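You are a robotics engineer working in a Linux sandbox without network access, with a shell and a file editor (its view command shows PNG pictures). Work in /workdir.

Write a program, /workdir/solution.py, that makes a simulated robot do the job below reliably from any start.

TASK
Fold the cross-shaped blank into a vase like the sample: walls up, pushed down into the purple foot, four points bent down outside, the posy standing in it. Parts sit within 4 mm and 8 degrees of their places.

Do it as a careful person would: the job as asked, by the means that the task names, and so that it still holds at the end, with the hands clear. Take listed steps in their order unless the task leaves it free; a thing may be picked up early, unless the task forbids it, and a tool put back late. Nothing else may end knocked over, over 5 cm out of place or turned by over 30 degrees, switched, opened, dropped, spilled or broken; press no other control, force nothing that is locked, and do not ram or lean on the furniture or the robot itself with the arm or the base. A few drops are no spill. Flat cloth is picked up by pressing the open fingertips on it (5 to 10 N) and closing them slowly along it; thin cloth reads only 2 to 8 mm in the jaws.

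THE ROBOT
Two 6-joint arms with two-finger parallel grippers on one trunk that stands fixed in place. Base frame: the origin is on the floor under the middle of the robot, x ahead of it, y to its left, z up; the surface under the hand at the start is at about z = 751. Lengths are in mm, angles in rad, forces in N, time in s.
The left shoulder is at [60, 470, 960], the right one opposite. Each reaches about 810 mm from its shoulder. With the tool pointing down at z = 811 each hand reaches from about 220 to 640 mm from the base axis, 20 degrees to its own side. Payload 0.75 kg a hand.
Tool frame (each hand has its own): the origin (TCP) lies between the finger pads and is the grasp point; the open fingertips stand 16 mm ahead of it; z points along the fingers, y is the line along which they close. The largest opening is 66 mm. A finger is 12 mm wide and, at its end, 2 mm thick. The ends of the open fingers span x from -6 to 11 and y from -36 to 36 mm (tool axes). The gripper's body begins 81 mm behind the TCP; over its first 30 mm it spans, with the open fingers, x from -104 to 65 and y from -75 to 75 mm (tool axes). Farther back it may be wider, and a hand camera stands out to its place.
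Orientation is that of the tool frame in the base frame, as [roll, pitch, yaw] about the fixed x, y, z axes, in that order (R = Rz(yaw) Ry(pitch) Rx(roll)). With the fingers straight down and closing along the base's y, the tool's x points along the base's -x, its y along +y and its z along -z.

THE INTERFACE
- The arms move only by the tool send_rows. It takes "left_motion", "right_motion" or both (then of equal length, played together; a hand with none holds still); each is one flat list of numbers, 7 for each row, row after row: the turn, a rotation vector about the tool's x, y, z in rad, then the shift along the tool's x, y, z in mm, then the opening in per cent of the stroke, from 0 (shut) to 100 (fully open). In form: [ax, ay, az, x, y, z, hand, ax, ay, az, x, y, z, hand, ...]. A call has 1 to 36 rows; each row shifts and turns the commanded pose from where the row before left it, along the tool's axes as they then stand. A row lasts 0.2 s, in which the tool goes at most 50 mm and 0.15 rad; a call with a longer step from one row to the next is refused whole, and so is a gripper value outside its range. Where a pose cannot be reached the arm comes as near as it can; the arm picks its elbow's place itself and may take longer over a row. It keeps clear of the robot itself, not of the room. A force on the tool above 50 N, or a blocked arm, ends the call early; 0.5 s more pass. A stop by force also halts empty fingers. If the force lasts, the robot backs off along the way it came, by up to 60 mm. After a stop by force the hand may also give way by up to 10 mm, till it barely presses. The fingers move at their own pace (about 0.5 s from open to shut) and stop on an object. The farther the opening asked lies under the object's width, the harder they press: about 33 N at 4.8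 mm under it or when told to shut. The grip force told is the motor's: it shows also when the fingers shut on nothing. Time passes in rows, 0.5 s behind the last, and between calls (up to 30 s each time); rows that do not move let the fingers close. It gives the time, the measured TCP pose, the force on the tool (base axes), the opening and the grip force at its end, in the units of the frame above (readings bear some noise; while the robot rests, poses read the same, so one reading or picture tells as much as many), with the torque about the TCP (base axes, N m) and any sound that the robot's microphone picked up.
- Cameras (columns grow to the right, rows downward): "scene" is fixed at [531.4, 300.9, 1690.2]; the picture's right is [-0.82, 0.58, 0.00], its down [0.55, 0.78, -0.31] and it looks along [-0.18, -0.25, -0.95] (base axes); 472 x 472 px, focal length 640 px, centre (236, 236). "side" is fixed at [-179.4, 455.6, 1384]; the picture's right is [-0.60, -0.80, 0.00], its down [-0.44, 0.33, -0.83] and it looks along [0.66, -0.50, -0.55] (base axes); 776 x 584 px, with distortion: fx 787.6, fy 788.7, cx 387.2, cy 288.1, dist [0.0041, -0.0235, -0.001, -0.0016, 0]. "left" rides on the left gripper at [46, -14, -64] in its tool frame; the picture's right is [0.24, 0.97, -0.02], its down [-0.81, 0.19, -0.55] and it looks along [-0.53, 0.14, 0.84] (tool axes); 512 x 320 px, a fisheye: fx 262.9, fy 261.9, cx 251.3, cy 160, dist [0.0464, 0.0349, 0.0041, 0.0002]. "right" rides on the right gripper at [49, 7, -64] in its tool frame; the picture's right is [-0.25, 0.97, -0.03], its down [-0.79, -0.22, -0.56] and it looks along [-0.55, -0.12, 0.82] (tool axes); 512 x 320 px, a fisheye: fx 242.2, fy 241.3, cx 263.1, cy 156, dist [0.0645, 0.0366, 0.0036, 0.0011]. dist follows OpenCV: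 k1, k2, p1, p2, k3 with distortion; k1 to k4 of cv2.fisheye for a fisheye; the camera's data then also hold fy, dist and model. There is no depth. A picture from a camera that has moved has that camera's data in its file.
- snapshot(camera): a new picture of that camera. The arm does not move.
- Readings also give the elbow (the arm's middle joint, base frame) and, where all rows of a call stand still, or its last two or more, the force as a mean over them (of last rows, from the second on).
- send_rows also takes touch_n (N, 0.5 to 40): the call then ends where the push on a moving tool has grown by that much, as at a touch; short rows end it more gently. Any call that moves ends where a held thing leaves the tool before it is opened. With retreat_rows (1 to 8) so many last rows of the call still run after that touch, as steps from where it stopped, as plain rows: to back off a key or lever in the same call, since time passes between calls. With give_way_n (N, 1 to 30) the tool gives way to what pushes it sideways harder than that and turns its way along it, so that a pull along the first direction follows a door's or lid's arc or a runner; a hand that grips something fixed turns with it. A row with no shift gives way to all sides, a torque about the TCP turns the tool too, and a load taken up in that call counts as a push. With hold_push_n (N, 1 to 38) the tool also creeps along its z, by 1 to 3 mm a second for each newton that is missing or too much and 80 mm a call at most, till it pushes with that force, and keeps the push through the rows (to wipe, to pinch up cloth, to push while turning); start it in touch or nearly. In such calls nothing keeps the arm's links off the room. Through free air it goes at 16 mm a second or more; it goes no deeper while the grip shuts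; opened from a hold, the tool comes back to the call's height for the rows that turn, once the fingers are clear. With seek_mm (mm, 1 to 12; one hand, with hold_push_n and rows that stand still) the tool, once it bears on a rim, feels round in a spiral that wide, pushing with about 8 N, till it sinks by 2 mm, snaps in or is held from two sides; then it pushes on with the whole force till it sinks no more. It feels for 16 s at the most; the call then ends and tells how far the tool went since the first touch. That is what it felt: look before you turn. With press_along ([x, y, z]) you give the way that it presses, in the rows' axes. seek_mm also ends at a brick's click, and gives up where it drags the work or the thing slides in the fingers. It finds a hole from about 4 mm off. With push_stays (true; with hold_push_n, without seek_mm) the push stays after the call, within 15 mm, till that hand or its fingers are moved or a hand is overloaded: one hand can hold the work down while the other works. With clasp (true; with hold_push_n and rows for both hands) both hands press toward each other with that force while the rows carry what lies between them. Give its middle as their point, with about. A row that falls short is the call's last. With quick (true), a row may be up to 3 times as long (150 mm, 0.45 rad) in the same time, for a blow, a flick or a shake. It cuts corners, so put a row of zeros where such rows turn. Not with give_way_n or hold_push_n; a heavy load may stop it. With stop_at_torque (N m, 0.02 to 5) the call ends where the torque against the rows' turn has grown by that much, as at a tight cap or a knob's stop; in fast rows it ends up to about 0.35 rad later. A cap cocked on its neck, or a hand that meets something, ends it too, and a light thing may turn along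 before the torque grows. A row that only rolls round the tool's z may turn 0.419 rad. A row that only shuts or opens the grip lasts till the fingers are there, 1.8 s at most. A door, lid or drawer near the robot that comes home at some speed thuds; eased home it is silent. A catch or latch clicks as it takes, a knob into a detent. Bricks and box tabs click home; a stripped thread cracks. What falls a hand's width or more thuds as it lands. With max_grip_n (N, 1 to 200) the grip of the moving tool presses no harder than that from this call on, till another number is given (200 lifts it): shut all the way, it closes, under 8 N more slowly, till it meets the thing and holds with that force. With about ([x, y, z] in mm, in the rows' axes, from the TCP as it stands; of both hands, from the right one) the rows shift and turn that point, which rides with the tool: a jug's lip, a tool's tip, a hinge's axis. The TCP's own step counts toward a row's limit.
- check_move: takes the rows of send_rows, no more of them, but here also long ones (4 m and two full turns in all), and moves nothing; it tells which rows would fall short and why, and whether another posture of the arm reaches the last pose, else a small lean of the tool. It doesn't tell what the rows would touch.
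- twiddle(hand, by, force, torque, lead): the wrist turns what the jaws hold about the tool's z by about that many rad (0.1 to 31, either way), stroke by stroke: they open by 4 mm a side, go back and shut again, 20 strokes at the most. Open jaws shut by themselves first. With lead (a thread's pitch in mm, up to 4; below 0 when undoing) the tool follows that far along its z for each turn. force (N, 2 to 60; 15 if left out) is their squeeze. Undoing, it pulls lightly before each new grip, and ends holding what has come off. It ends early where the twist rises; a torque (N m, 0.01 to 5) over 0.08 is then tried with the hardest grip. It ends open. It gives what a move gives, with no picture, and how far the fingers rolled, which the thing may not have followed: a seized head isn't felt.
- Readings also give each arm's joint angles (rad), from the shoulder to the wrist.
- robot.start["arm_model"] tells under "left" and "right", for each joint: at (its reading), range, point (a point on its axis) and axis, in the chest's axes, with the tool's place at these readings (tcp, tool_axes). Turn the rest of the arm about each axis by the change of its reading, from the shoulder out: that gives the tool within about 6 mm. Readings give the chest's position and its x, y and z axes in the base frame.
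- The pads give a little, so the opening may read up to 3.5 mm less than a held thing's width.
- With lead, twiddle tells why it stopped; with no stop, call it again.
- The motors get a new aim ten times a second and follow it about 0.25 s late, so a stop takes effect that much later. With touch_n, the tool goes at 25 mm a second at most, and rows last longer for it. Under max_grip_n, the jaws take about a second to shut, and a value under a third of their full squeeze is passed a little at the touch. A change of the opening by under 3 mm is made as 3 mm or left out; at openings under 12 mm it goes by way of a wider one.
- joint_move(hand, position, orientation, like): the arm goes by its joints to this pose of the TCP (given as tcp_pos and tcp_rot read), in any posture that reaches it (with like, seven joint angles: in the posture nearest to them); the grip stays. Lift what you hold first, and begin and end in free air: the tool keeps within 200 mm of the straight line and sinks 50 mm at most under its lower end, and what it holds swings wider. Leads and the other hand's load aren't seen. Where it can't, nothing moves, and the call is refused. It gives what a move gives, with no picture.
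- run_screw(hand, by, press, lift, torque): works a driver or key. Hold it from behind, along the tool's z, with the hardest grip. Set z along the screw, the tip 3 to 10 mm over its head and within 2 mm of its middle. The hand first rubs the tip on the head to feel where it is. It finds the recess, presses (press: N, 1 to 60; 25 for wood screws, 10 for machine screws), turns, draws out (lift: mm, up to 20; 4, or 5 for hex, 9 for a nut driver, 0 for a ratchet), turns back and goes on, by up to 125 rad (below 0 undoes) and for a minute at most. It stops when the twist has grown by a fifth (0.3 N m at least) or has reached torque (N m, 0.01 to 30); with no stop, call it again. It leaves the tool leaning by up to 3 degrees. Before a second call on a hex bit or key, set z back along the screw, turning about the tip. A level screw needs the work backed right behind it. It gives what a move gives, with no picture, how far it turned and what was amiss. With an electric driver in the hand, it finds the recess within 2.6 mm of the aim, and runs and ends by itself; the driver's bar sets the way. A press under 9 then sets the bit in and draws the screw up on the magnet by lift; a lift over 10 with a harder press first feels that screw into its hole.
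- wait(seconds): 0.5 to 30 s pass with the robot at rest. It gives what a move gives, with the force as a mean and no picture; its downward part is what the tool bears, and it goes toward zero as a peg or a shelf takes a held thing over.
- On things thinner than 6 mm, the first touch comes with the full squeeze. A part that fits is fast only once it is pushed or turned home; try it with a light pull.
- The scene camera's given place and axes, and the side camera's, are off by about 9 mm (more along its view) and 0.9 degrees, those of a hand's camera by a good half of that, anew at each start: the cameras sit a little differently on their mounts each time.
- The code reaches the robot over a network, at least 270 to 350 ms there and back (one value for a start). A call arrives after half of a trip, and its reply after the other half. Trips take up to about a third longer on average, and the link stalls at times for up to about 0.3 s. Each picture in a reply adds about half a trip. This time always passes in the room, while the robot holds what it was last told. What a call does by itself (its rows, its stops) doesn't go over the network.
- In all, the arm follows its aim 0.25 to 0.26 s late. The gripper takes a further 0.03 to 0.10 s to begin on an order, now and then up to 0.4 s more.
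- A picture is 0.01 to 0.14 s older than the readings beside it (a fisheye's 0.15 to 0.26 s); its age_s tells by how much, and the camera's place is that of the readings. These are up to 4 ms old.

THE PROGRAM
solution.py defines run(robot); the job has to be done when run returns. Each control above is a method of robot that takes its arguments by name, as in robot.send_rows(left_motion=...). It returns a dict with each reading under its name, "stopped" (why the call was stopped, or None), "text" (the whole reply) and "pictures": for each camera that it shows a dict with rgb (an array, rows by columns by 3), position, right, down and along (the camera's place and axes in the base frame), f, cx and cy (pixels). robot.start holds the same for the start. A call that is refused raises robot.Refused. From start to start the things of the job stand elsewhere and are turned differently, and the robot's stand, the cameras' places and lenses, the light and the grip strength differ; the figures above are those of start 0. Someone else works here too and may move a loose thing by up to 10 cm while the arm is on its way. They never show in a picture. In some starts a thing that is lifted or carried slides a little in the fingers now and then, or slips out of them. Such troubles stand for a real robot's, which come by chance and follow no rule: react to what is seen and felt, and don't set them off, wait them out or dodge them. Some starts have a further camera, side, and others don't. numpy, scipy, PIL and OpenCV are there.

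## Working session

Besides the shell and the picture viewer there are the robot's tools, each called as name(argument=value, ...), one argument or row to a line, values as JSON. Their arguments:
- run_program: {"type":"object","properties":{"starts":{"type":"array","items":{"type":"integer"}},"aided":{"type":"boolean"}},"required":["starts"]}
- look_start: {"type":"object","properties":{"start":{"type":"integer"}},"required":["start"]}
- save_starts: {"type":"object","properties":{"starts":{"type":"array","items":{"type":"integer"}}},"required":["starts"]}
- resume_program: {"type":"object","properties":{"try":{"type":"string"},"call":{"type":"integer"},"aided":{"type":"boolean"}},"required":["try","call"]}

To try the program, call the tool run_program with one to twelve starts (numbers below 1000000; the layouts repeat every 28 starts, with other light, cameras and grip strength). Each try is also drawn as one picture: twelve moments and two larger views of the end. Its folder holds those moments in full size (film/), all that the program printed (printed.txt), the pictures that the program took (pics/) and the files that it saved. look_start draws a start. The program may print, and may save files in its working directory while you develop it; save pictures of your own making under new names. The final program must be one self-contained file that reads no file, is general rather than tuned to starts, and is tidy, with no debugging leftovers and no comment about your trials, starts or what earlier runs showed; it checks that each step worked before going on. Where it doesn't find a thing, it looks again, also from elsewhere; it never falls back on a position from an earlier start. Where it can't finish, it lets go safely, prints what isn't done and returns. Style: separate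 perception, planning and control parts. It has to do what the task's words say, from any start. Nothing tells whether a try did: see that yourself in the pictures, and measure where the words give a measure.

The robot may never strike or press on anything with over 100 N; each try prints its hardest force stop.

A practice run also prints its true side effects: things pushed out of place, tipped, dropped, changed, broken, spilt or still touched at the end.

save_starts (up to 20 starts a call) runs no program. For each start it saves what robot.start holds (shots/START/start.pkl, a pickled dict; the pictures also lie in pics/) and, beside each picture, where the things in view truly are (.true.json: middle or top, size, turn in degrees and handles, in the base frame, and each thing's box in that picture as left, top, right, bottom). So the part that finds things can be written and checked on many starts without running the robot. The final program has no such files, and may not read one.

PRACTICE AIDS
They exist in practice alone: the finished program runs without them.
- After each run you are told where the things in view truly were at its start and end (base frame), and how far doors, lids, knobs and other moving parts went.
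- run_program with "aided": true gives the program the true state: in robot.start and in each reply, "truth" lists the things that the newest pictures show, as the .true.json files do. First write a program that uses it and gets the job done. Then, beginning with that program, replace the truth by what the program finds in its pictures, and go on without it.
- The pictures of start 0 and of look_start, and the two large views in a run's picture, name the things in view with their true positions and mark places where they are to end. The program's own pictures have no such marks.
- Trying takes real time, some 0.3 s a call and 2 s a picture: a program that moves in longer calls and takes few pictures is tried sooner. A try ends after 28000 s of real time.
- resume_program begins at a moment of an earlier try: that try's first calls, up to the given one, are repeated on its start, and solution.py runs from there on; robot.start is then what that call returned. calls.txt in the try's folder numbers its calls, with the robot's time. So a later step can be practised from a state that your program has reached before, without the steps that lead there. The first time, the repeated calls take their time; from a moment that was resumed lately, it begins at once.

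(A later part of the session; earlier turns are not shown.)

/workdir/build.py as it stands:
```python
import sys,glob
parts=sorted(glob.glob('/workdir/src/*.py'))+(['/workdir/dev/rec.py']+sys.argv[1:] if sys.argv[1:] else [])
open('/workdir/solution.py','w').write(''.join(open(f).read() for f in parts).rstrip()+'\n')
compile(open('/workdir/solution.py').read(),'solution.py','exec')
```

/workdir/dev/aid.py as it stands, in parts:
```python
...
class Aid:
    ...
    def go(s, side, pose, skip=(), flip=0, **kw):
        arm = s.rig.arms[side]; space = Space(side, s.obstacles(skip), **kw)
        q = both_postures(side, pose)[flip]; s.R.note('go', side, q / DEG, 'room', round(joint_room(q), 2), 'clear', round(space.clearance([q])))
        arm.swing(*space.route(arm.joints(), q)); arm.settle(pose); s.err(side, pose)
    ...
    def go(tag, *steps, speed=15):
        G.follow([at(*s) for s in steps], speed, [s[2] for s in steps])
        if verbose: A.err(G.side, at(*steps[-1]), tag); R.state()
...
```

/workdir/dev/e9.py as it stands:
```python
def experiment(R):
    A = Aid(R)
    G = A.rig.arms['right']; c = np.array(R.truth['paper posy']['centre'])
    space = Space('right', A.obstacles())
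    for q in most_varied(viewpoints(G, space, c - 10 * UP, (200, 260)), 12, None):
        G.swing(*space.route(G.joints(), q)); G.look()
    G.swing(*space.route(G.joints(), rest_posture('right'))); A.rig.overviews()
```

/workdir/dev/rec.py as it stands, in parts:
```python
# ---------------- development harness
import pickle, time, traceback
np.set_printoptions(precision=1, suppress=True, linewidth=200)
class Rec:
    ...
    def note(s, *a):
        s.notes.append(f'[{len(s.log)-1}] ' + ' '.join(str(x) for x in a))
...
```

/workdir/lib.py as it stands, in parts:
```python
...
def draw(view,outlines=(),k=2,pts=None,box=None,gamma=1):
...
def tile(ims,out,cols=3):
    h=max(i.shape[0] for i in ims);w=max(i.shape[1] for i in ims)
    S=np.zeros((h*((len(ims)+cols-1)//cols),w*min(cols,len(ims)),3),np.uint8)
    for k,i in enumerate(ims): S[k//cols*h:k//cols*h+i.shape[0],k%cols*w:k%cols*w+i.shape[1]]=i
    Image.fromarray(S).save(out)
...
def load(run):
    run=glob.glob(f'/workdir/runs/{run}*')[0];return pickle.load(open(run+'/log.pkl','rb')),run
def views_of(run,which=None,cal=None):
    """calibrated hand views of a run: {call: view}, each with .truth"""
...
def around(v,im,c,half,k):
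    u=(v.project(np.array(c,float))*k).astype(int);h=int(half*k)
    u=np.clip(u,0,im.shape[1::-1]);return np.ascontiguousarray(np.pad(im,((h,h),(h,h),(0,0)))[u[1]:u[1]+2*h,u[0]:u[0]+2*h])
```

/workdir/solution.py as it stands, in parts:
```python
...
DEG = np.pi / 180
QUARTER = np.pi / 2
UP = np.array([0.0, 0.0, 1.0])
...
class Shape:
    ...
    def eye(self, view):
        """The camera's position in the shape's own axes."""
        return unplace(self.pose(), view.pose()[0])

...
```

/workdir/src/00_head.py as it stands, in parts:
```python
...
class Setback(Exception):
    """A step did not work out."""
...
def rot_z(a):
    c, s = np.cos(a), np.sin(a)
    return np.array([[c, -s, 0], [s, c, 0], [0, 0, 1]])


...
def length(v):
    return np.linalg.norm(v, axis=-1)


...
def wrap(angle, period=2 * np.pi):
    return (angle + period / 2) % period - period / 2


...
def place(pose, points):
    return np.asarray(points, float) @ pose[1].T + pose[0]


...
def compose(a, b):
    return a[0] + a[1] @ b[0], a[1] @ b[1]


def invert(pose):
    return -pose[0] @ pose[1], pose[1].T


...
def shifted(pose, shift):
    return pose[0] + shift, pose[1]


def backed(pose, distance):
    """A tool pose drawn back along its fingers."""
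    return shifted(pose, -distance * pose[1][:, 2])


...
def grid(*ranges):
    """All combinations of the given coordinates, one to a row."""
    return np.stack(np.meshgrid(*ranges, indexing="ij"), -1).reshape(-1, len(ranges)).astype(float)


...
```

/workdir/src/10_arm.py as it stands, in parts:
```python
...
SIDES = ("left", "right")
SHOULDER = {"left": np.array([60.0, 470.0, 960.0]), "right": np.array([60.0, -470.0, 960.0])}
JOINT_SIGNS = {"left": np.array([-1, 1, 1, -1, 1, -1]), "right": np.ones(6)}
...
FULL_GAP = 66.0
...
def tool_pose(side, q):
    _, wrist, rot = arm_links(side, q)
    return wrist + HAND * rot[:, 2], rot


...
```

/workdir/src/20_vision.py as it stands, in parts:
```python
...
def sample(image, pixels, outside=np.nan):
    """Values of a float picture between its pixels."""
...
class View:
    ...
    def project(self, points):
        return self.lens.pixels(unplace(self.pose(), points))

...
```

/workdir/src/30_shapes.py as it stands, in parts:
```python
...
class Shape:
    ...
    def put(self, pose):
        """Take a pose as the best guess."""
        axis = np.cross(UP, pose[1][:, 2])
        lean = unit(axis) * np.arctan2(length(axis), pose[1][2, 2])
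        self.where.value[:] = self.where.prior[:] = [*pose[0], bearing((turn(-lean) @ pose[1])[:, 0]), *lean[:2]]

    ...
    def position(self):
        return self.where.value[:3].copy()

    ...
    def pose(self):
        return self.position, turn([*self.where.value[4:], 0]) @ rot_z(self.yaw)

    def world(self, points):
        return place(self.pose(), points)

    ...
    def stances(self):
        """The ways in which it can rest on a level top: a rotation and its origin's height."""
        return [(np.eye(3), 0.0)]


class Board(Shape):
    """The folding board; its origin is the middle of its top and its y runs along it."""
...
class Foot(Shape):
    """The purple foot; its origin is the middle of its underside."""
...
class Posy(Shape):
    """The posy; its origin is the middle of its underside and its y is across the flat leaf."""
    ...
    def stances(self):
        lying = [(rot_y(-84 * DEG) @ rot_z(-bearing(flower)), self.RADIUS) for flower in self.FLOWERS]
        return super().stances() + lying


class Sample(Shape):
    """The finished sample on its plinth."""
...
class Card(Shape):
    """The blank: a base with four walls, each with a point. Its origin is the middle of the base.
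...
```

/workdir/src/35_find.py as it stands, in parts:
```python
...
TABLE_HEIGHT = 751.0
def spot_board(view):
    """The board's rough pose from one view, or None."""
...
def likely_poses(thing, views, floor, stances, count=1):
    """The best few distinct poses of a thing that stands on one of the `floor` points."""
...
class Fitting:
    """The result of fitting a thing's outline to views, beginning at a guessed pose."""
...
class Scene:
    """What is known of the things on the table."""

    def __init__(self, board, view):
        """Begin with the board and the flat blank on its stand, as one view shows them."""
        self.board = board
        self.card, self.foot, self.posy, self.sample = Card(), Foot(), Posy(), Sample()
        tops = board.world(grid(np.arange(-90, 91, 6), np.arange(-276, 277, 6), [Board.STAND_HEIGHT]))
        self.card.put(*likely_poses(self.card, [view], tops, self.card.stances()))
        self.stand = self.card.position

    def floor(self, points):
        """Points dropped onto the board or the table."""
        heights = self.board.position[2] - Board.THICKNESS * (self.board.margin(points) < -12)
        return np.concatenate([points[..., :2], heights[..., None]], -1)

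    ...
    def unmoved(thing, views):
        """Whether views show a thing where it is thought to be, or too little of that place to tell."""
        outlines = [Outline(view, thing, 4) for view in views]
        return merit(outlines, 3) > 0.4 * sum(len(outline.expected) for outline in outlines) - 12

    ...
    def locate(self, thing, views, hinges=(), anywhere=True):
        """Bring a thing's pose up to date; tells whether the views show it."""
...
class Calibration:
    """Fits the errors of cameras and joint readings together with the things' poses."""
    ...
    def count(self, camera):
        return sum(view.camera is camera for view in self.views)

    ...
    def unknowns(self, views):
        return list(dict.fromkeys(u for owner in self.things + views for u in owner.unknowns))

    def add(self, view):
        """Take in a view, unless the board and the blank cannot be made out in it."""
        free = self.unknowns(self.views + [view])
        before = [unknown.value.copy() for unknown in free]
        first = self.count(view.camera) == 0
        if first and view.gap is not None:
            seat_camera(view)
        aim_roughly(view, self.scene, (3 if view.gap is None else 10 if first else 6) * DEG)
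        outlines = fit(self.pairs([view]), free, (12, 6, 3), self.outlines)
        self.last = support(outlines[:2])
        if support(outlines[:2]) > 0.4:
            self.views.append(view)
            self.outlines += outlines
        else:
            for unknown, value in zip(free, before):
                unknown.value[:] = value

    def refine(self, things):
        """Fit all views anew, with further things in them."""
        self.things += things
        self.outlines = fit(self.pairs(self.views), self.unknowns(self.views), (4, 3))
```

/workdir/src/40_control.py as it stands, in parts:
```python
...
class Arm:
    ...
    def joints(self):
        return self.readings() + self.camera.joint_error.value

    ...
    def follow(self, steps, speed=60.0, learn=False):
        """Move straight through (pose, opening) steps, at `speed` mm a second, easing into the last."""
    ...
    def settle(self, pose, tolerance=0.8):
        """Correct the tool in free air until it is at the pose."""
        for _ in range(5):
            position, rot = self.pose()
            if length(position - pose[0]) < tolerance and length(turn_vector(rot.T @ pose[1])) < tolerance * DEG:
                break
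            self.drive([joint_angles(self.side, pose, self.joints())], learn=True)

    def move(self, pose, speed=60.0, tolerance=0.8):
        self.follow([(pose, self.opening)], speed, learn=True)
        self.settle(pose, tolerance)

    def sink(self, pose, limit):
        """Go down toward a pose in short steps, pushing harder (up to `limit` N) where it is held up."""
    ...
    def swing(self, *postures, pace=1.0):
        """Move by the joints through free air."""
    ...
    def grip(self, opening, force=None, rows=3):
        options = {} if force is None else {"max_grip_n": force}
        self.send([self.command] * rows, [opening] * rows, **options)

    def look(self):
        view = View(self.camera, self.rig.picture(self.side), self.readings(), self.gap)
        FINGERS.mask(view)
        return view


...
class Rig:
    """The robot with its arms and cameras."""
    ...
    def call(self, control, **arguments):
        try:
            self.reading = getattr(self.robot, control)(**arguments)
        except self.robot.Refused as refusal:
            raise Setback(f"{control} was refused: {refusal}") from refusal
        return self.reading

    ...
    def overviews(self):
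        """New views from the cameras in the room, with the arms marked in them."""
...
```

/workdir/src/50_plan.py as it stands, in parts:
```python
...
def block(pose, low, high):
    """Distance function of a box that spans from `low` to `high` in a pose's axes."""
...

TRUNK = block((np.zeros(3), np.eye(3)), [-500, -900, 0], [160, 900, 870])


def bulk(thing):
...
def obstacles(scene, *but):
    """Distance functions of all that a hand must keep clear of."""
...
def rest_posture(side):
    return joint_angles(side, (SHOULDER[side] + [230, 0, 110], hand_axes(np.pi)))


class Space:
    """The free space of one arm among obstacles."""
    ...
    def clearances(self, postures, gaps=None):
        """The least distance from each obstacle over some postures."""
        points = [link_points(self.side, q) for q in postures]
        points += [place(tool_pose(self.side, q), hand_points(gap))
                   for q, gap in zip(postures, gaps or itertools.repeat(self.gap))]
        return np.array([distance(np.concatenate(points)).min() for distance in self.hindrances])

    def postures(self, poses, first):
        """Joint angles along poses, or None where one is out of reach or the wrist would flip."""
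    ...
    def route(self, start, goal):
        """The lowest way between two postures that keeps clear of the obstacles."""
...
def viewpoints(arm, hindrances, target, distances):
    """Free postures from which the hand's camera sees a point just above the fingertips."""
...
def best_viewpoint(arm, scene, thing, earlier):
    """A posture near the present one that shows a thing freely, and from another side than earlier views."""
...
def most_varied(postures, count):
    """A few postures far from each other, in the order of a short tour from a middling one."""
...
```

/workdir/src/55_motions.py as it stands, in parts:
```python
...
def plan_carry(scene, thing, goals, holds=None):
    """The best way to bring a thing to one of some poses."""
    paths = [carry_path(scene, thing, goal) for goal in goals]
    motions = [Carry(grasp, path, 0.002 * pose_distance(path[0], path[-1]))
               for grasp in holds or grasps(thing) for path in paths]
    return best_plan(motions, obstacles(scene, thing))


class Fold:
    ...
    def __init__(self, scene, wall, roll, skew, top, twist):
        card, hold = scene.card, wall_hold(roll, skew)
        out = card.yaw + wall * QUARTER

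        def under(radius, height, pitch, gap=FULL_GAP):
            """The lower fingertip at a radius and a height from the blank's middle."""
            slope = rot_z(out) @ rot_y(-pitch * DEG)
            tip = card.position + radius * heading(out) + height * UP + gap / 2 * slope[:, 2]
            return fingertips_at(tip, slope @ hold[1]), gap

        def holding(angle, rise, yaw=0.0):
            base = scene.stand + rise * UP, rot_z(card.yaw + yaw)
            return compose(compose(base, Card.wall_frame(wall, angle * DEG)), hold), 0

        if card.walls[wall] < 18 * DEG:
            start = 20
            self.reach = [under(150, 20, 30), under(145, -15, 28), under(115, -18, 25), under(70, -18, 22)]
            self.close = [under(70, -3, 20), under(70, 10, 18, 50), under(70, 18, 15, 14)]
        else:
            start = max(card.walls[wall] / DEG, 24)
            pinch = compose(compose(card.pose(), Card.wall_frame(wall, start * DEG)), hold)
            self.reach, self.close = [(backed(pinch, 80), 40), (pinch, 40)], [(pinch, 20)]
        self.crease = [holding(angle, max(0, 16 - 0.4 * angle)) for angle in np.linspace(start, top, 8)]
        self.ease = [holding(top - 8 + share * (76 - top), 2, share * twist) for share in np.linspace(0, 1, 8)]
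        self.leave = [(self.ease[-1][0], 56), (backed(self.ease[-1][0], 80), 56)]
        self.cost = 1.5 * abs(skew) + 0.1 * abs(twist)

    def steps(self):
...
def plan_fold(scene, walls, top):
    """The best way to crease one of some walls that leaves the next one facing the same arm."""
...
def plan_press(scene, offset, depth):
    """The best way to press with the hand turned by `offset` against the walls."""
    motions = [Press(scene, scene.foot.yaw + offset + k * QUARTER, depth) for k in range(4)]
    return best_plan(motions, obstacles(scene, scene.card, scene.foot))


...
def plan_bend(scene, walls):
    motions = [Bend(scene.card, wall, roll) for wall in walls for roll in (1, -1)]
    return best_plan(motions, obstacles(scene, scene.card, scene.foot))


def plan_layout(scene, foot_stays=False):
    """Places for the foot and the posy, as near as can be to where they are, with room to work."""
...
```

```bash
cd /workdir && cat > src/60_skills.py <<'E'
# ======================================================================================
# Skills: looking, reaching and carrying
# ======================================================================================

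class Worker:
    """Joins perception, planning and control."""

    def __init__(self, robot):
        self.rig = Rig(robot)
        self.scene = None

    def hindrances(self):
        return obstacles(self.scene) if self.scene else [TRUNK, ALL_THINGS]

    def swing_to(self, arm, posture):
        if np.abs(posture - arm.joints()).max() > 0.03:
            arm.swing(*Space(arm.side, self.hindrances(), arm.opening).route(arm.joints(), posture))

    def park(self, but=None):
        for arm in self.rig.arms.values():
            if arm is not but:
                self.swing_to(arm, rest_posture(arm.side))

    def travel(self, arm, posture, opening):
        """Bring one arm to a posture in free air, with the other out of the way."""
        self.park(but=arm)
        self.swing_to(arm, posture)
        if opening != arm.opening:
            arm.grip(opening)

    def view_from(self, arm, posture):
        self.travel(arm, posture, FULL_GAP)
        return arm.look()

    def tour(self, arm, target, distances, count):
        """Views of a point from several very different postures."""
        for posture in most_varied(viewpoints(arm, self.hindrances(), target, distances), count):
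            yield self.view_from(arm, posture)

    def half_of_board(self, arm):
        """The middle of the board's half on an arm's side."""
        return min(self.scene.board.world([[0, 100, 30], [0, -100, 30]]),
                   key=lambda point: length(point - SHOULDER[arm.side]))

    def first_views(self):
        """Views in which to seek the board: from the room, and then from high up by the hands."""
        yield from self.rig.overviews()
        for arm in self.rig.arms.values():
            yield from self.tour(arm, np.array([400, SHOULDER[arm.side][1] / 4, TABLE_HEIGHT]), (480,), 3)

    def survey(self):
        """Find all things, and calibrate the cameras and arms on them."""
        self.scene = None
        self.park()
        self.scene = next((scene for scene in map(Scene.begun_from, self.first_views()) if scene), None)
        if not self.scene:
            raise Setback("the board with the blank was not found")
        scene, calibration = self.scene, Calibration(self.scene)
        calibration.add(self.rig.overviews())
        for arm in self.rig.arms.values():
            calibration.add(self.tour(arm, self.half_of_board(arm), (350, 420), 3))
        for thing in (scene.sample, scene.foot, scene.posy):
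            if not scene.locate(thing, calibration.views):
                raise Setback(f"the {thing.NAME} was not found")
        calibration.refine([scene.foot, scene.posy])
        for arm in reversed(self.rig.arms.values()):
            calibration.add(self.tour(arm, self.half_of_board(arm), (200, 270), 4))
            if calibration.count(arm.camera) < 4:
                raise Setback(f"the {arm.side} arm could not be calibrated")
        calibration.refine([])

    def note_changes(self, views, *but):
        """Follow up any loose thing that views no longer show in its place."""
        for thing in (self.scene.foot, self.scene.card, self.scene.posy):
            if thing not in but and not self.scene.unmoved(thing, views):
                self.scene.locate(thing, views)

    def close_views(self, thing, count):
        """Views of a thing by the arm that is at work, or else by the other."""
        views = []
        for arm in sorted(self.rig.arms.values(), key=lambda arm: length(arm.pose()[0] - thing.position)):
            while len(views) < count:
                posture = best_viewpoint(arm, self.scene, thing, views)
                if posture is None:
                    break
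                views.append(self.view_from(arm, posture))
        return views

    def seek(self, thing):
        """Look for a thing all over the table."""
        self.park()
        views = self.rig.overviews()
        for arm in self.rig.arms.values():
            views += self.tour(arm, self.half_of_board(arm), (350, 420), 3)
        if not self.scene.locate(thing, views):
            raise Setback(f"the {thing.NAME} was not found")
        self.note_changes(views, thing)

    def inspect(self, *things, hinges=()):
        """Measure things that lie together from close by; `hinges` are those of the blank that have moved."""
        for _ in range(3):
            expected = things[0].position
            views = self.close_views(things[-1], 2) + self.rig.overviews()
            lost = [thing for thing in things
                    if not self.scene.locate(thing, views, hinges if thing is self.scene.card else ())]
            self.note_changes(views, *things)
            if lost:
                self.seek(lost[0])
            elif length(things[0].position - expected) < 40:
                return
        raise Setback(f"the {things[0].NAME} could not be measured")

    def approach(self, planner, *things):
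        """Plan a motion on things and go to its start; plan anew if they were moved meanwhile."""
        for _ in range(4):
            plan = planner()
            if not plan:
                raise Setback(f"neither arm can do this to the {things[0].NAME} where it is")
            arm, (pose, opening) = self.rig.arms[plan.side], plan.motion.steps()[0]
            self.travel(arm, plan.posture, opening)
            arm.settle(pose)
            views = [arm.look(), *self.rig.overviews()]
            if self.scene.unmoved(things[-1], views):
                return arm, plan.motion
            self.note_changes(views)
            self.inspect(*things)
        raise Setback(f"the {things[0].NAME} does not stay in its place")

    def carry(self, thing, planner, container=()):
        """Pick a thing up and set it down at the end of its planned path."""
        arm, carry = self.approach(planner, thing)
        grasp, steps = carry.grasp, carry.steps()
        arm.move(steps[1][0], 40)
        arm.grip(0, grasp.force, rows=7)
        if not grasp.gaps[0] <= arm.gap <= grasp.gaps[1]:
            raise Setback(f"the fingers missed the {thing.NAME}")
        arm.follow([(pose, 0) for pose, _ in steps[2:-2]], 70)
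        thing.put(compose(arm.pose(), invert(grasp.pose)))
        views = [arm.look(), *self.rig.overviews()]
        if not self.scene.locate(thing, views, anywhere=False):
            raise Setback(f"the {thing.NAME} is not in the hand")
        down = compose(carry.path[-1], compose(invert(thing.pose()), arm.pose()))
        arm.move(shifted(down, carry.path[-2][0] - carry.path[-1][0]), 30)
        arm.follow([(down, 0)], 30)
        arm.grip(grasp.opening, 200)
        arm.follow([(backed(arm.pose(), grasp.approach), grasp.opening)], 50)
        thing.put(carry.path[-1])

    def let_go(self):
        """Open the hands and draw them back from whatever they touch."""
        for arm in self.rig.arms.values():
            if self.scene and Space(arm.side, self.hindrances(), arm.opening).clearances([arm.joints()]).min() < 8:
                arm.grip(max(arm.opening, min(arm.gap + 16, FULL_GAP)), 200)
                arm.follow([(backed(arm.pose(), 80), arm.opening)], 40)


E
cat > src/70_job.py <<'E'
# ======================================================================================
# The job
# ======================================================================================

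WALL_CREASED, POINT_BENT = 45 * DEG, 95 * DEG


def make_room(worker):
    """Put the foot where it stands firm and within reach, with the posy clear of it."""
    scene = worker.scene
    for thing, goal in zip((scene.posy, scene.foot), plan_layout(scene)[::-1]):
        if length(goal - thing.position) > 0:
            worker.carry(thing, lambda: plan_carry(scene, thing, [(goal, rot_z(thing.yaw))]))
            worker.inspect(thing)


def raise_walls(worker):
    """Crease each wall so far that it stays up when it is let go."""
    scene, card = worker.scene, worker.scene.card
    for _ in range(7):
        walls = list(np.flatnonzero(card.walls < WALL_CREASED))
        if not walls:
            return
        arm, fold = worker.approach(lambda: plan_fold(scene, walls, 105), card)
        arm.follow(fold.reach[1:], 50, learn=True)
        arm.follow(fold.close, 25)
        arm.grip(0)
        arm.follow(fold.crease, 80)
        worker.rig.call("wait", seconds=10)
        arm.follow(fold.ease, 100, learn=True)
        arm.grip(fold.leave[0][1])
        arm.follow(fold.leave[1:])
        card.put(fold.result)
        card.bend(fold.wall, 57 * DEG)
        worker.inspect(card, hinges=[fold.wall])
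    raise Setback("the walls do not stay up")


def set_in_foot(worker):
    scene, card, foot = worker.scene, worker.scene.card, worker.scene.foot
    worker.carry(card, lambda: plan_carry(
        scene, card, [(foot.position + 31 * UP, rot_z(foot.yaw + k * QUARTER)) for k in range(4)]))
    worker.inspect(foot, card)


def push_down(worker):
    scene, card, foot = worker.scene, worker.scene.card, worker.scene.foot
    for offset, depth, limit in ((45 * DEG, 24, 12), (0, Foot.SEAT, 15)):
        arm, press = worker.approach(lambda: plan_press(scene, offset, depth), foot, card)
        arm.move(press.near)
        arm.sink(press.bottom, limit)
        arm.follow([(press.above, 0)])
        card.put((foot.position + max(depth - 5, Foot.SEAT) * UP, rot_z(card.yaw)))
        card.bend(range(4), 84 * DEG)
        worker.inspect(foot, card)


def bend_points(worker):
    scene, card, foot = worker.scene, worker.scene.card, worker.scene.foot
    for _ in range(8):
        walls = list(np.flatnonzero(card.points < POINT_BENT))
        if not walls:
            return
        arm, bend = worker.approach(lambda: plan_bend(scene, walls), foot, card)
        arm.move(bend.enter[-1][0])
        arm.follow(bend.spread, 5)
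        arm.follow(bend.wrap, 15)
        arm.grip(0)
        worker.rig.call("wait", seconds=12)
        arm.grip(bend.leave[0][1])
        arm.follow(bend.leave[1:], 25)
        card.bend(4 + bend.wall, 107 * DEG)
        worker.inspect(foot, card, hinges=[4 + bend.wall])
    raise Setback("the points do not stay down")


def plant_posy(worker):
    scene, card, posy = worker.scene, worker.scene.card, worker.scene.posy
    worker.inspect(posy)
    worker.carry(posy, lambda: plan_carry(
        scene, posy, [(card.position, rot_z(posy.yaw + twist * DEG)) for twist in range(-90, 91, 30)]))
    worker.inspect(scene.foot, card)


def run(robot):
    worker = Worker(robot)
    worker.survey()
    for step in (make_room, raise_walls, set_in_foot, push_down, bend_points, plant_posy):
        step(worker)
    worker.park()
E
python - <<'E'
p='/workdir/src/35_find.py';s=open(p).read()
a=s.index('    def __init__(self, board, view)');b=s.index('    def floor')
s=s[:a]+'''    def __init__(self, board, card):
        self.board, self.card, self.stand = board, card, card.position
        self.foot, self.posy, self.sample = Foot(), Posy(), Sample()

    @classmethod
    def begun_from(cls, view):
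        """The board and the flat blank on its stand as one view shows them, or None."""
        board, card = spot_board(view), Card()
        if not board:
            return None
        tops = board.world(grid(np.arange(-90, 91, 6), np.arange(-276, 277, 6), [Board.STAND_HEIGHT]))
        fitting = Fitting(card, [view], *likely_poses(card, [view], tops, card.stances()))
        return cls(board, card) if fitting.support > 0.5 else None

'''+s[b:]
s=s.replace('''    def add(self, view):
        """Take in a view, unless''','''    def add(self, views):
        for view in views:
            self.add_view(view)
            self.scene.stand = self.scene.card.position

    def add_view(self, view):
        """Take in a view, unless''')
s=s.replace('''self.unknowns(self.views), (4, 3))
''','''self.unknowns(self.views), (4, 3))
        self.scene.stand = self.scene.card.position
''')
s=s.replace("return list(dict.fromkeys(u for owner in self.things + views for u in owner.unknowns))","return [thing.where for thing in self.things] + list(dict.fromkeys(u for v in views for u in v.unknowns))")
open(p,'w').write(s)
p='/workdir/src/50_plan.py';s=open(p).read()
s=s.replace('''[160, 900, 870])
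''','''[160, 900, 870])
ALL_THINGS = block((np.zeros(3), np.eye(3)), [0, -900, 0], [900, 900, TABLE_HEIGHT + 225])
''')
open(p,'w').write(s)
p='/workdir/src/55_motions.py';s=open(p).read()
s=s.replace('''        self.cost = 1.5 * abs(skew) + 0.1 * abs(twist)
''','''        self.wall, self.result = wall, (scene.stand, rot_z(card.yaw + twist))
        self.cost = 1.5 * abs(skew) + 0.1 * abs(twist)
''')
open(p,'w').write(s)
E
cat > dev/full.py <<'E'
job_run = _job_run
NAMES = {'blank': 'blossom vase blank', 'foot': 'purple vase foot', 'posy': 'paper posy', 'sample': 'sample vase', 'board': 'folding board'}
def against_truth(thing, T):
    t = T.get(NAMES[thing.NAME]); o = f'{thing.NAME} {thing.position.round(1).tolist()} y{thing.yaw / DEG:.0f} t{thing.lean / DEG:.1f}'
    if thing.NAME == 'blank': o += f' b{(thing.bends.value / DEG).round().astype(int).tolist()}'
    if t:
        c = thing.world({'posy': [0, -4.6, 86], 'blank': [0, 0, 0], 'board': [0, 0, 11]}.get(thing.NAME, [0, 0, t['size'][2] / 2]))
        o += f" ERR {(c - t['centre']).round(1).tolist()} y{wrap(thing.yaw - t['yaw'] * DEG, thing.PERIOD if thing.NAME != 'board' else QUARTER) / DEG:.0f} T{t['tilt']}"
        if thing.NAME == 'blank':
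            k = round((thing.yaw - t['yaw'] * DEG) / QUARTER); W = np.roll(['right', 'back', 'left', 'front'], -k)
            o += ' B' + str([round(s * T.get(f'blossom vase blank {w} {p}', {'now': 999})['now']) for p, s in (('wall', 1), ('point', -1)) for w in W])
    return o
def spy(cls, name, after, before=None):
    old = getattr(cls, name); static = isinstance(cls.__dict__[name], staticmethod)
    def new(*a, **k):
        if before: before(*a, **k)
        r = old(*a, **k); after(r, *a, **k); return r
    setattr(cls, name, staticmethod(new) if static else new)
def experiment(R):
    import builtins
    R.fits = []
    def state(s): return {t.NAME: [u.value.copy() for u in t.unknowns] for t in (s.board, s.card, s.foot, s.posy, s.sample)} | {'stand': s.stand}
    spy(View, '__init__', lambda r, v, *a, **k: setattr(v, 'call', len(R.log) - 1))
    spy(Scene, 'locate', lambda r, s, th, views, *a, **k: R.note(f'#{len(R.fits) - 1}', 'loc' if r else 'LOST', f'{s.last.support:.2f}', against_truth(th, R.truth)),
        lambda s, th, views, *a, **k: R.fits.append((state(s), th.NAME, [v.call for v in views], a, k)))
    spy(Scene, 'unmoved', lambda r, th, views: r or R.note('MOVED', against_truth(th, R.truth)))
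    spy(Calibration, 'add_view', lambda r, c, v: c.last > .7 or R.note('calview', v.camera.name, round(c.last, 2)))
    def cal(r, w):
        R.note('CAL', {s: (np.round(a.camera.joint_error.value, 5).tolist(), np.round(a.camera.error.value, 5).tolist()) for s, a in w.rig.arms.items()} | {c.name: np.round(c.error.value, 5).tolist() for c in w.rig.cameras})
        for t in (w.scene.board, w.scene.card, w.scene.foot, w.scene.posy): R.note('cal', against_truth(t, R.truth))
    spy(Worker, 'survey', cal)
    spy(Worker, 'approach', lambda r, *a, **k: R.note('AT', r[0].side, type(r[1]).__name__, (r[0].joints() / DEG).round().astype(int).tolist()))
    spy(Arm, 'grip', lambda r, a, o, *x, **k: o or R.note('shut', a.gap, a.rig.reading[a.side + '_grip_force']))
    spy(Arm, 'sink', lambda r, a, p, *x, **k: R.note('sunk', (a.pose()[0] - p[0]).round(1).tolist()))
    old = Setback.__init__
    Setback.__init__ = lambda s, m: (old(s, m), R.note('SETBACK', m))[0]
    t0 = time.process_time()
    try: job_run(R)
    finally:
        pickle.dump(R.fits, open('fits.pkl', 'wb')); R.note('cpu', round(time.process_time() - t0))
        if R.truth: R.snapshot(camera='scene'); R.state('END', 'side' if 'side' in R.start['pictures'] else None)
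E
sed -i 's/^import pickle, time, traceback/import pickle, time, traceback\n_job_run = globals().get("run")/' dev/rec.py
cat > notes.sh <<'E'
d=$(ls -d /workdir/runs/$1* | tail -1); grep -v '\] CAL' $d/notes.txt | sed 's/  */ /g; s/\[ /[/g; s/,//g; s/-0\.0\b/0/g'
E
python build.py dev/full.py
```

```text
(no output)
```

run_program(
  starts=[1],
  aided=true,
)

```text
start 1: the program ran to its end; ended at 1082 s after 455 calls; force stops 0; side effects: none; picture: runs/022_start1/film.png
truly, at the start (base frame, mm): purple vase foot middle [478.0, -87.0, 766.0], turned -172.0 degrees; blossom vase blank middle [351.0, 160.0, 779.0], turned -86.0 degrees; paper posy middle [330.0, -130.0, 834.0], turned -37.0 degrees; sample vase middle [429.0, -229.0, 846.0], turned -87.0 degrees; blossom vase blank front wall middle [288.0, 156.0, 779.0], turned to -0.1 degrees (shut 90.0, open 0.0); blossom vase blank front point middle [240.0, 152.0, 779.0], turned to -0.0 degrees (shut -122.0, open 0.0); blossom vase blank right wall middle [356.0, 98.0, 779.0], turned to -0.2 degrees (shut 90.0, open 0.0); blossom vase blank right point middle [359.0, 50.0, 779.0], turned to -0.0 degrees (shut -122.0, open 0.0); blossom vase blank left wall middle [347.0, 223.0, 779.0], turned to -0.2 degrees (shut 90.0, open 0.0); blossom vase blank back wall middle [414.0, 165.0, 779.0], turned to -0.1 degrees (shut 90.0, open 0.0); folding board middle [364.0, 12.0, 759.0], turned -87.0 degrees; blossom vase blank left point middle [343.0, 271.0, 779.0], turned to -0.0 degrees (shut -122.0, open 0.0); blossom vase blank back point middle [462.0, 169.0, 779.0], turned to -0.0 degrees (shut -122.0, open 0.0); crumpled green paper ball middle [548.0, 215.0, 753.0], turned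 -39.0 degrees
truly, at the end (base frame, mm): purple vase foot middle [374.0, -51.0, 767.0], turned -174.0 degrees; blossom vase blank middle [374.0, -51.0, 753.0], turned 6.0 degrees; paper posy middle [370.0, -53.0, 840.0], turned -71.0 degrees; sample vase middle [429.0, -229.0, 846.0], turned -87.0 degrees; wooden plaque middle [522.0, -633.0, 742.0], turned -37.0 degrees; wooden plaque middle [570.0, -490.0, 742.0], turned -72.0 degrees
truly, parts that move: blossom vase blank front wall turns from 90 (shut) to 0 (open) degrees: -0.1 at the start, -0.4 to 105.1 on the way, 88.5 at the end; blossom vase blank front point turns from -122 (shut) to 0 (open) degrees: -0 at the start, -178 to -0 on the way, -107.3 at the end; blossom vase blank right wall turns from 90 (shut) to 0 (open) degrees: -0.2 at the start, -0.5 to 105.2 on the way, 88.8 at the end; blossom vase blank right point turns from -122 (shut) to 0 (open) degrees: -0 at the start, -178 to -0 on the way, -107.3 at the end; blossom vase blank left wall turns from 90 (shut) to 0 (open) degrees: -0.2 at the start, -0.5 to 101.7 on the way, 88.5 at the end; blossom vase blank back wall turns from 90 (shut) to 0 (open) degrees: -0.1 at the start, -0.6 to 104.3 on the way, 88.8 at the end; blossom vase blank left point turns from -122 (shut) to 0 (open) degrees: -0 at the start, -178 to 0.4 on the way, -107.4 at the end; blossom vase blank back point turns from -122 (shut) to 0 (open) degrees: -0 at the start, -178 to -0 on the way, -107.3 at the end
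```

```bash
cd /workdir; bash notes.sh
```

```text
[26] #0 loc 0.93 sample [440.2 -226.4 748.4] y93 t0.7 ERR [10.3 3.3 -0.1] y-0 T0
[26] #1 loc 0.93 foot [483.5 -83.2 747.1] y8 t13.5 ERR [9.8 4.0 -0.9] y-0 T13
[26] #2 loc 0.86 posy [342.6 -121.9 748.9] y-35 t0.2 ERR [9.7 4.3 0.9] y2 T0
[47] cal board [372.6 16.3 749.5] y3 t0.0 ERR [8.6 4.3 1.5] y0 T0
[47] cal blank [358.5 164.8 780.1] y5 t1.1 b[2 0 0 -2 -1 0 0 0] ERR [7.5 4.8 1.1] y1 T0 B[0 0 0 0 0 0 0 0]
[47] cal foot [482.9 -82.4 749.2] y8 t13.5 ERR [9.2 4.7 1.2] y0 T13
[47] cal posy [342.5 -122.0 750.1] y-35 t0.2 ERR [9.5 4.1 2.1] y2 T0
[58] AT right Carry [51 19 83 0 78 86]
[63] shut 4.2 15.9
[67] #3 loc 0.82 posy [321.9 -190.4 765.6] y-32 t0.5 ERR [10.6 5.0 2.5] y4 T0
[80] #4 loc 0.89 posy [320.6 -189.8 751.1] y-42 t0.2 ERR [9.2 5.9 2.1] y-3 T0
[89] AT right Carry [43 49 57 3 64 36]
[96] shut 6.2 17.3
[100] #5 loc 0.96 foot [381.7 -42.5 768.9] y9 t1.8 ERR [8.1 3.5 1.4] y2 T1
[113] #6 loc 0.98 foot [383.4 -43.4 749.6] y7 t0.8 ERR [8.4 3.9 1.1] y0 T0
[123] AT left Fold [3 22 137 -80 62 66]
[126] shut 0.0 28.6
[138] #7 loc 0.95 blank [364.6 167.5 781.1] y-85 t1.1 b[0 56 1 1 -1 2 0 0] ERR [7.6 5.5 2.1] y0 T0 B[0 58 0 0 0 0 0 0]
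[148] AT left Fold [3 22 136 -80 62 66]
[151] shut 0.0 30.1
[163] #8 loc 0.92 blank [367.5 167.9 780.2] y-174 t0.4 b[1 56 59 1 3 0 3 1] ERR [7.5 4.9 1.2] y-0 T0 B[0 57 59 0 0 0 0 0]
[173] AT left Fold [3 22 136 -80 61 66]
[176] shut 0.0 30.3
[188] #9 loc 0.97 blank [369.1 165.5 780.2] y99 t0.3 b[1 51 59 58 1 4 1 2] ERR [7.1 4.5 1.2] y0 T0 B[0 51 59 59 0 0 0 0]
[195] AT left Fold [3 21 140 -86 60 68]
[198] shut 0.0 29.7
[210] #10 loc 0.95 blank [365.0 163.7 780.3] y99 t0.3 b[59 51 59 59 3 2 3 2] ERR [7.0 4.7 1.3] y0 T0 B[59 51 58 58 0 0 0 0]
[215] AT left Carry [-22 1 128 -42 41 -1]
[220] shut 0.0 30.2
[224] #11 loc 0.90 blank [386.4 -43.2 797.5] y97 t5.7 b[53 51 56 58 3 -1 -5 1] ERR [9.4 4.8 0.5] y-0 T7 B[53 51 58 58 0 0 0 0]
[238] #12 loc 1.00 foot [383.8 -42.7 750.2] y96 t2.4 ERR [8.6 5.0 1.7] y-1 T0
[238] #13 loc 0.87 blank [384.6 -42.7 780.6] y98 t0.4 b[52 51 58 57 1 3 1 0] ERR [9.6 4.3 -0.4] y1 T1 B[53 51 58 58 0 0 0 0]
[241] shut 0.0 23.6
[247] AT right Press [53 41 55 0 84 2]
[259] sunk [1.1 0.3 2.3]
[267] #14 loc 1.00 foot [381.8 -46.5 749.3] y96 t1.1 ERR [8.5 3.7 0.8] y0 T0
[267] #15 loc 0.90 blank [381.5 -46.3 775.0] y96 t0.7 b[75 82 81 77 2 4 0 -5] ERR [8.5 3.7 0] y0 T1 B[76 82 82 79 1 0 0 0]
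[269] shut 0.0 21.7
[277] AT right Press [53 40 58 0 82 -43]
[296] sunk [1.1 0.1 8.9]
[304] #16 loc 0.98 foot [383.0 -44.5 748.6] y96 t0.3 ERR [9.0 1.6 0.1] y-0 T0
[304] #17 loc 0.81 blank [384.0 -44.9 751.3] y96 t0.5 b[89 87 87 88 2 -1 0 -5] ERR [10.0 1.1 -1.7] y-0 T0 B[89 88 88 89 1 1 0 1]
[309] AT right Bend [53 41 60 0 79 -43]
[318] shut 2.0 30.8
[327] #18 loc 1.00 foot [381.9 -45.2 749.6] y96 t0.4 ERR [8.9 2.9 1.1] y1 T0
[327] #19 loc 0.81 blank [380.1 -43.8 753.5] y96 t1.2 b[90 88 87 88 2 17 -2 102] ERR [7.1 4.2 0.5] y1 T0 B[89 88 88 89 1 17 0 108]
[337] AT right Bend [53 39 63 0 78 -132]
[342] shut 2.6 5.7
[351] #20 loc 0.99 foot [383.6 -50.5 750.1] y97 t2.3 ERR [8.8 3.6 1.6] y1 T0
[351] #21 loc 0.85 blank [383.1 -50.9 753.5] y96 t0.3 b[88 88 87 88 104 17 14 104] ERR [9.1 3.1 0.5] y0 T0 B[89 88 88 89 108 17 16 107]
[362] AT right Bend [52 39 64 0 78 136]
[371] shut 1.8 30.2
[380] #22 loc 0.93 foot [384.9 -49.3 748.7] y96 t2.4 ERR [9.4 3.3 0.2] y0 T0
[380] #23 loc 0.89 blank [384.8 -49.8 753.3] y96 t0.9 b[88 87 88 88 103 104 16 104] ERR [9.8 2.2 0.3] y0 T0 B[89 88 88 89 107 108 16 107]
[391] AT right Bend [53 39 63 0 78 -133]
[400] shut 2.0 30.0
[409] #24 loc 0.99 foot [383.1 -48.1 749.4] y96 t2.2 ERR [8.8 3.5 0.8] y-0 T0
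[409] #25 loc 0.90 blank [383.0 -48.6 754.2] y96 t0.8 b[88 88 88 88 103 106 106 105] ERR [9.0 2.4 1.2] y0 T0 B[89 88 88 89 107 107 108 107]
[415] #26 loc 0.90 posy [321.2 -190.9 749.2] y-42 t0.3 ERR [9.7 4.8 1.1] y-3 T0
[425] AT right Carry [47 7 101 0 72 88]
[432] shut 4.2 15.0
[436] #27 loc 0.73 posy [381.0 -48.1 839.9] y-72 t0.2 ERR [9.6 3.8 0.9] y-0 T0
[452] #28 loc 0.96 foot [383.4 -48.4 749.0] y96 t0.8 ERR [9.3 2.8 0.5] y-0 T0
[452] #29 loc 0.76 blank [384.8 -49.5 753.7] y96 t2.0 b[88 88 87 88 103 103 107 108] ERR [10.8 1.5 0.7] y-0 T0 B[89 88 88 89 107 107 107 107]
[453] cpu 59
[455] END | blank [374 -51 753] y6 t0 | foot [374 -51 767] y-174 t0 | posy [370 -53 840] y-71 t0 | wall 88.5 88.8 88.8 88.5 | point -107.3 -107.3 -107.3 -107.4
```

View /workdir/runs/022_start1/film.png

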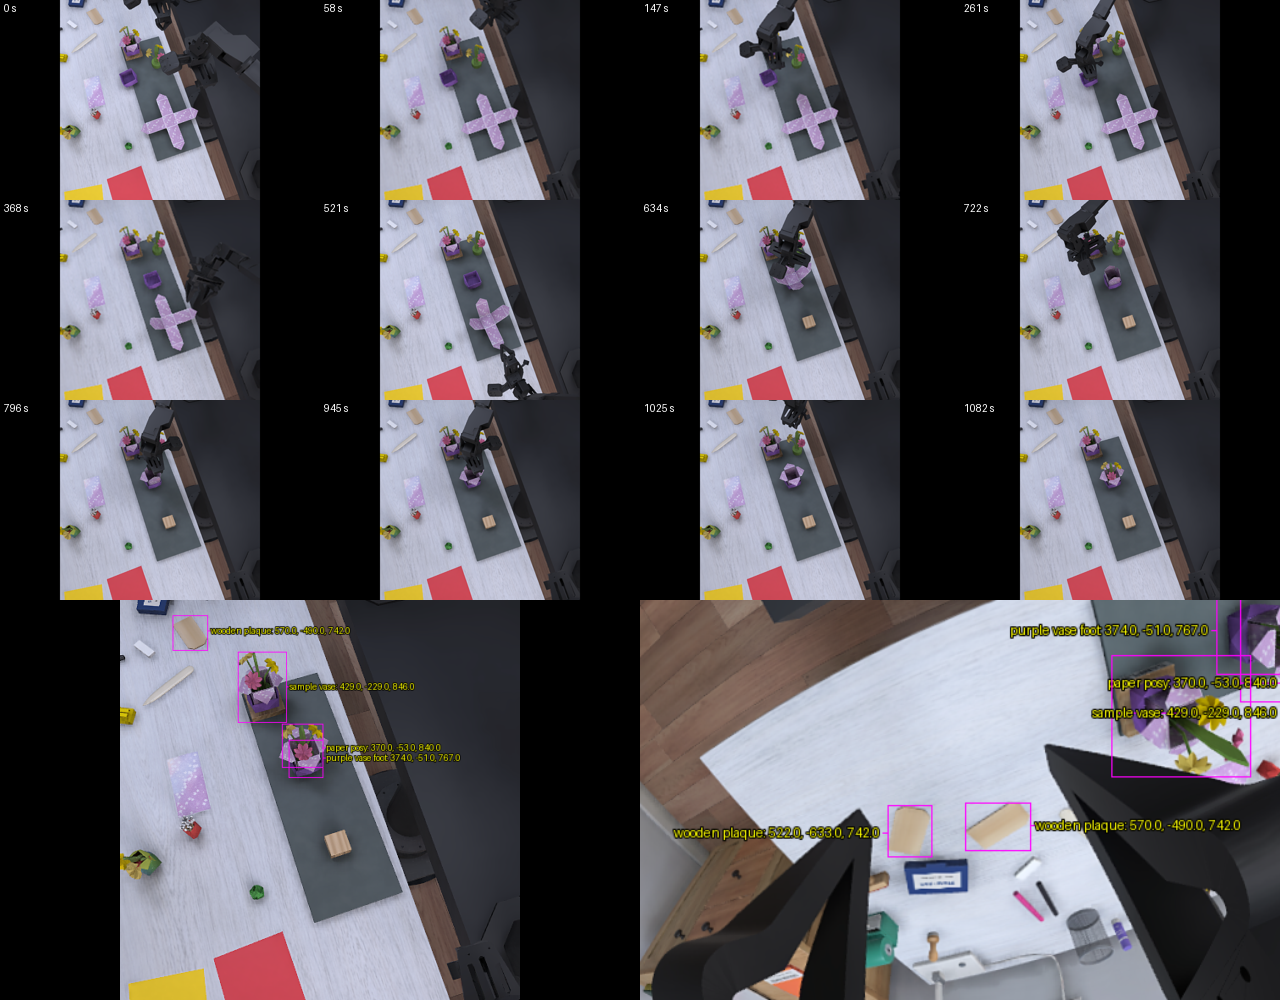

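```bash
cd /workdir && ls runs/022_start1 | head; ls -l --time-style=full-iso runs/022_start1/pics | awk '{print $7,$9}' | grep png | sed -n '1,4p;$p'; ls runs/022_start1/pics/*.png | wc -l; ls -ld --time-style=full-iso runs/021* runs/021_start0/notes.txt runs/021_start27/notes.txt dev/e9.py | awk '{print $7,$9}'; cat > t.py <<'E'
from lib import *
d,_=load('022');print({k:d[0][2][k] for k in d[0][2] if 'chest' in k})
for side in SIDES: print(d[0][2]['arm_model'][side].keys() if hasattr(d[0][2]['arm_model'][side],'keys') else 1)
for i in (0,100,200):
    while 'time' not in d[i][2]: i+=1
    r=d[i][2]
    for side in SIDES: print(tool_pose(side,np.delete(r[side+'_joint angles'],2)*JOINT_SIGNS[side])[0]-r[side+'_tcp_pos'],end=' ')
from collections import Counter
print(Counter(n+k.get('camera','') for n,k,r in d), sum(len(r.get('pictures') or {}) for n,k,r in d))
print('rows',sum(len(v)//7 for n,k,r in d for a,v in k.items() if 'motion' in a))
t=0;o=[]
for i,(n,k,r) in enumerate(d):
    if 'time' in r and (113<i<139 or 304<i<328): o.append(f"{i}:{sum(len(v)//7 for a,v in k.items() if 'motion' in a)}r/{r['time']-t:.1f}")
    t=r.get('time',t)
print(*o)
E
python t.py
```

```text
calls.txt
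film
film.png
fits.pkl
log.pkl
notes.txt
pics
printed.txt
solution.py
00:00:00.000000000 000_left.png
00:00:00.000000000 000_right.png
00:00:00.000000000 000_scene.png
00:00:00.000000000 000_side.png
00:00:00.000000000 490_side.png
138
23:47:37.968810830 dev/e9.py
23:50:20.792817698 runs/021_start0
23:50:14.702610233 runs/021_start0/notes.txt
23:50:24.056817835 runs/021_start27
23:50:18.159569695 runs/021_start27/notes.txt
{'chest position': [-0.0, -0.1, 959.9], 'chest axes': [[1.0, -0.0004, 0.0], [0.0004, 1.0, 0.0], [0.0, 0.0, 1.0]]}
dict_keys(['at', 'range', 'point', 'axis', 'slides', 'tcp', 'tool_axes'])
dict_keys(['at', 'range', 'point', 'axis', 'slides', 'tcp', 'tool_axes'])
[ 0.47  0.47 -0.27] [-0.26  0.56  0.62] [-0.43 -0.07 -0.48] [-0.43 -0.2  -1.02] [-0.5   0.02  0.13] [-0.42 -0.16 -0.33] Counter({'send_rows': 313, 'snapshotright': 39, 'snapshotscene': 36, 'snapshotside': 36, 'snapshotleft': 23, 'wait': 8, 'start': 1}) 138
rows 2861
114:19r/9.3 115:16r/4.1 116:2r/1.2 117:2r/1.2 118:2r/1.3 119:2r/1.2 120:2r/1.3 124:15r/5.4 125:11r/3.0 126:3r/1.7 127:26r/6.0 128:0r/10.8 129:26r/6.1 130:3r/2.7 131:10r/2.8 132:6r/2.3 133:3r/1.7 135:18r/5.2 305:8r/4.4 306:3r/1.9 310:8r/4.0 311:2r/1.3 312:2r/1.3 313:2r/1.2 314:2r/1.2 315:2r/1.2 316:16r/4.6 317:34r/7.7 318:3r/1.8 319:0r/12.9 320:3r/1.6 321:20r/5.0 322:16r/4.4 324:14r/4.4
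```

```bash
cd /workdir && cat > t.py <<'E'
from lib import *
V=views_of('022');c=np.array([438.5,-225,749+23.])
vs=[v for v in V.values() if v.camera.name=='right' and length(v.pose()[0]-c)<330 and (np.abs(v.project(c+50*UP)-[256,130])<[200,90]).all() and sample(v.clear,v.project(c[None]+50*UP),0)[0]>.5]
print(len(vs));vs=vs[:8]
for a in (110,125,140,155):
    K=Card();K.bend(range(4),88*DEG);K.bend(range(4,8),a*DEG);K.bends.spread[:]=15*DEG
    F=Fitting(K,vs,(c,rot_z(3*DEG)));print(a,round(F.support,2),K.position,K.bends.value/DEG)
w=V[max(i for i,v in V.items() if v.camera.name=='side')]
tile([around(v,draw(v,k=3),c+50*UP,65,3) for v in vs[:2]]+[around(w,draw(w,k=2),[410,-140,830],97,2)],'v/a.png')
E
python t.py
```

```text
3
110 0.77 [ 441.45 -226.14  770.69] [ 89.7   89.23  90.01  91.44 119.19 124.33 113.63 112.18]
125 0.74 [ 440.94 -226.46  771.24] [ 90.09  89.73  90.42  92.14 119.77 125.64 115.34 105.75]
140 0.63 [ 443.6  -228.18  769.9 ] [ 88.41  86.26  88.67  91.38 127.03 123.16 118.49 123.84]
155 0.57 [ 444.6  -228.93  770.48] [ 87.58  84.51  90.51  96.43 162.14 127.   117.31 155.  ]
```

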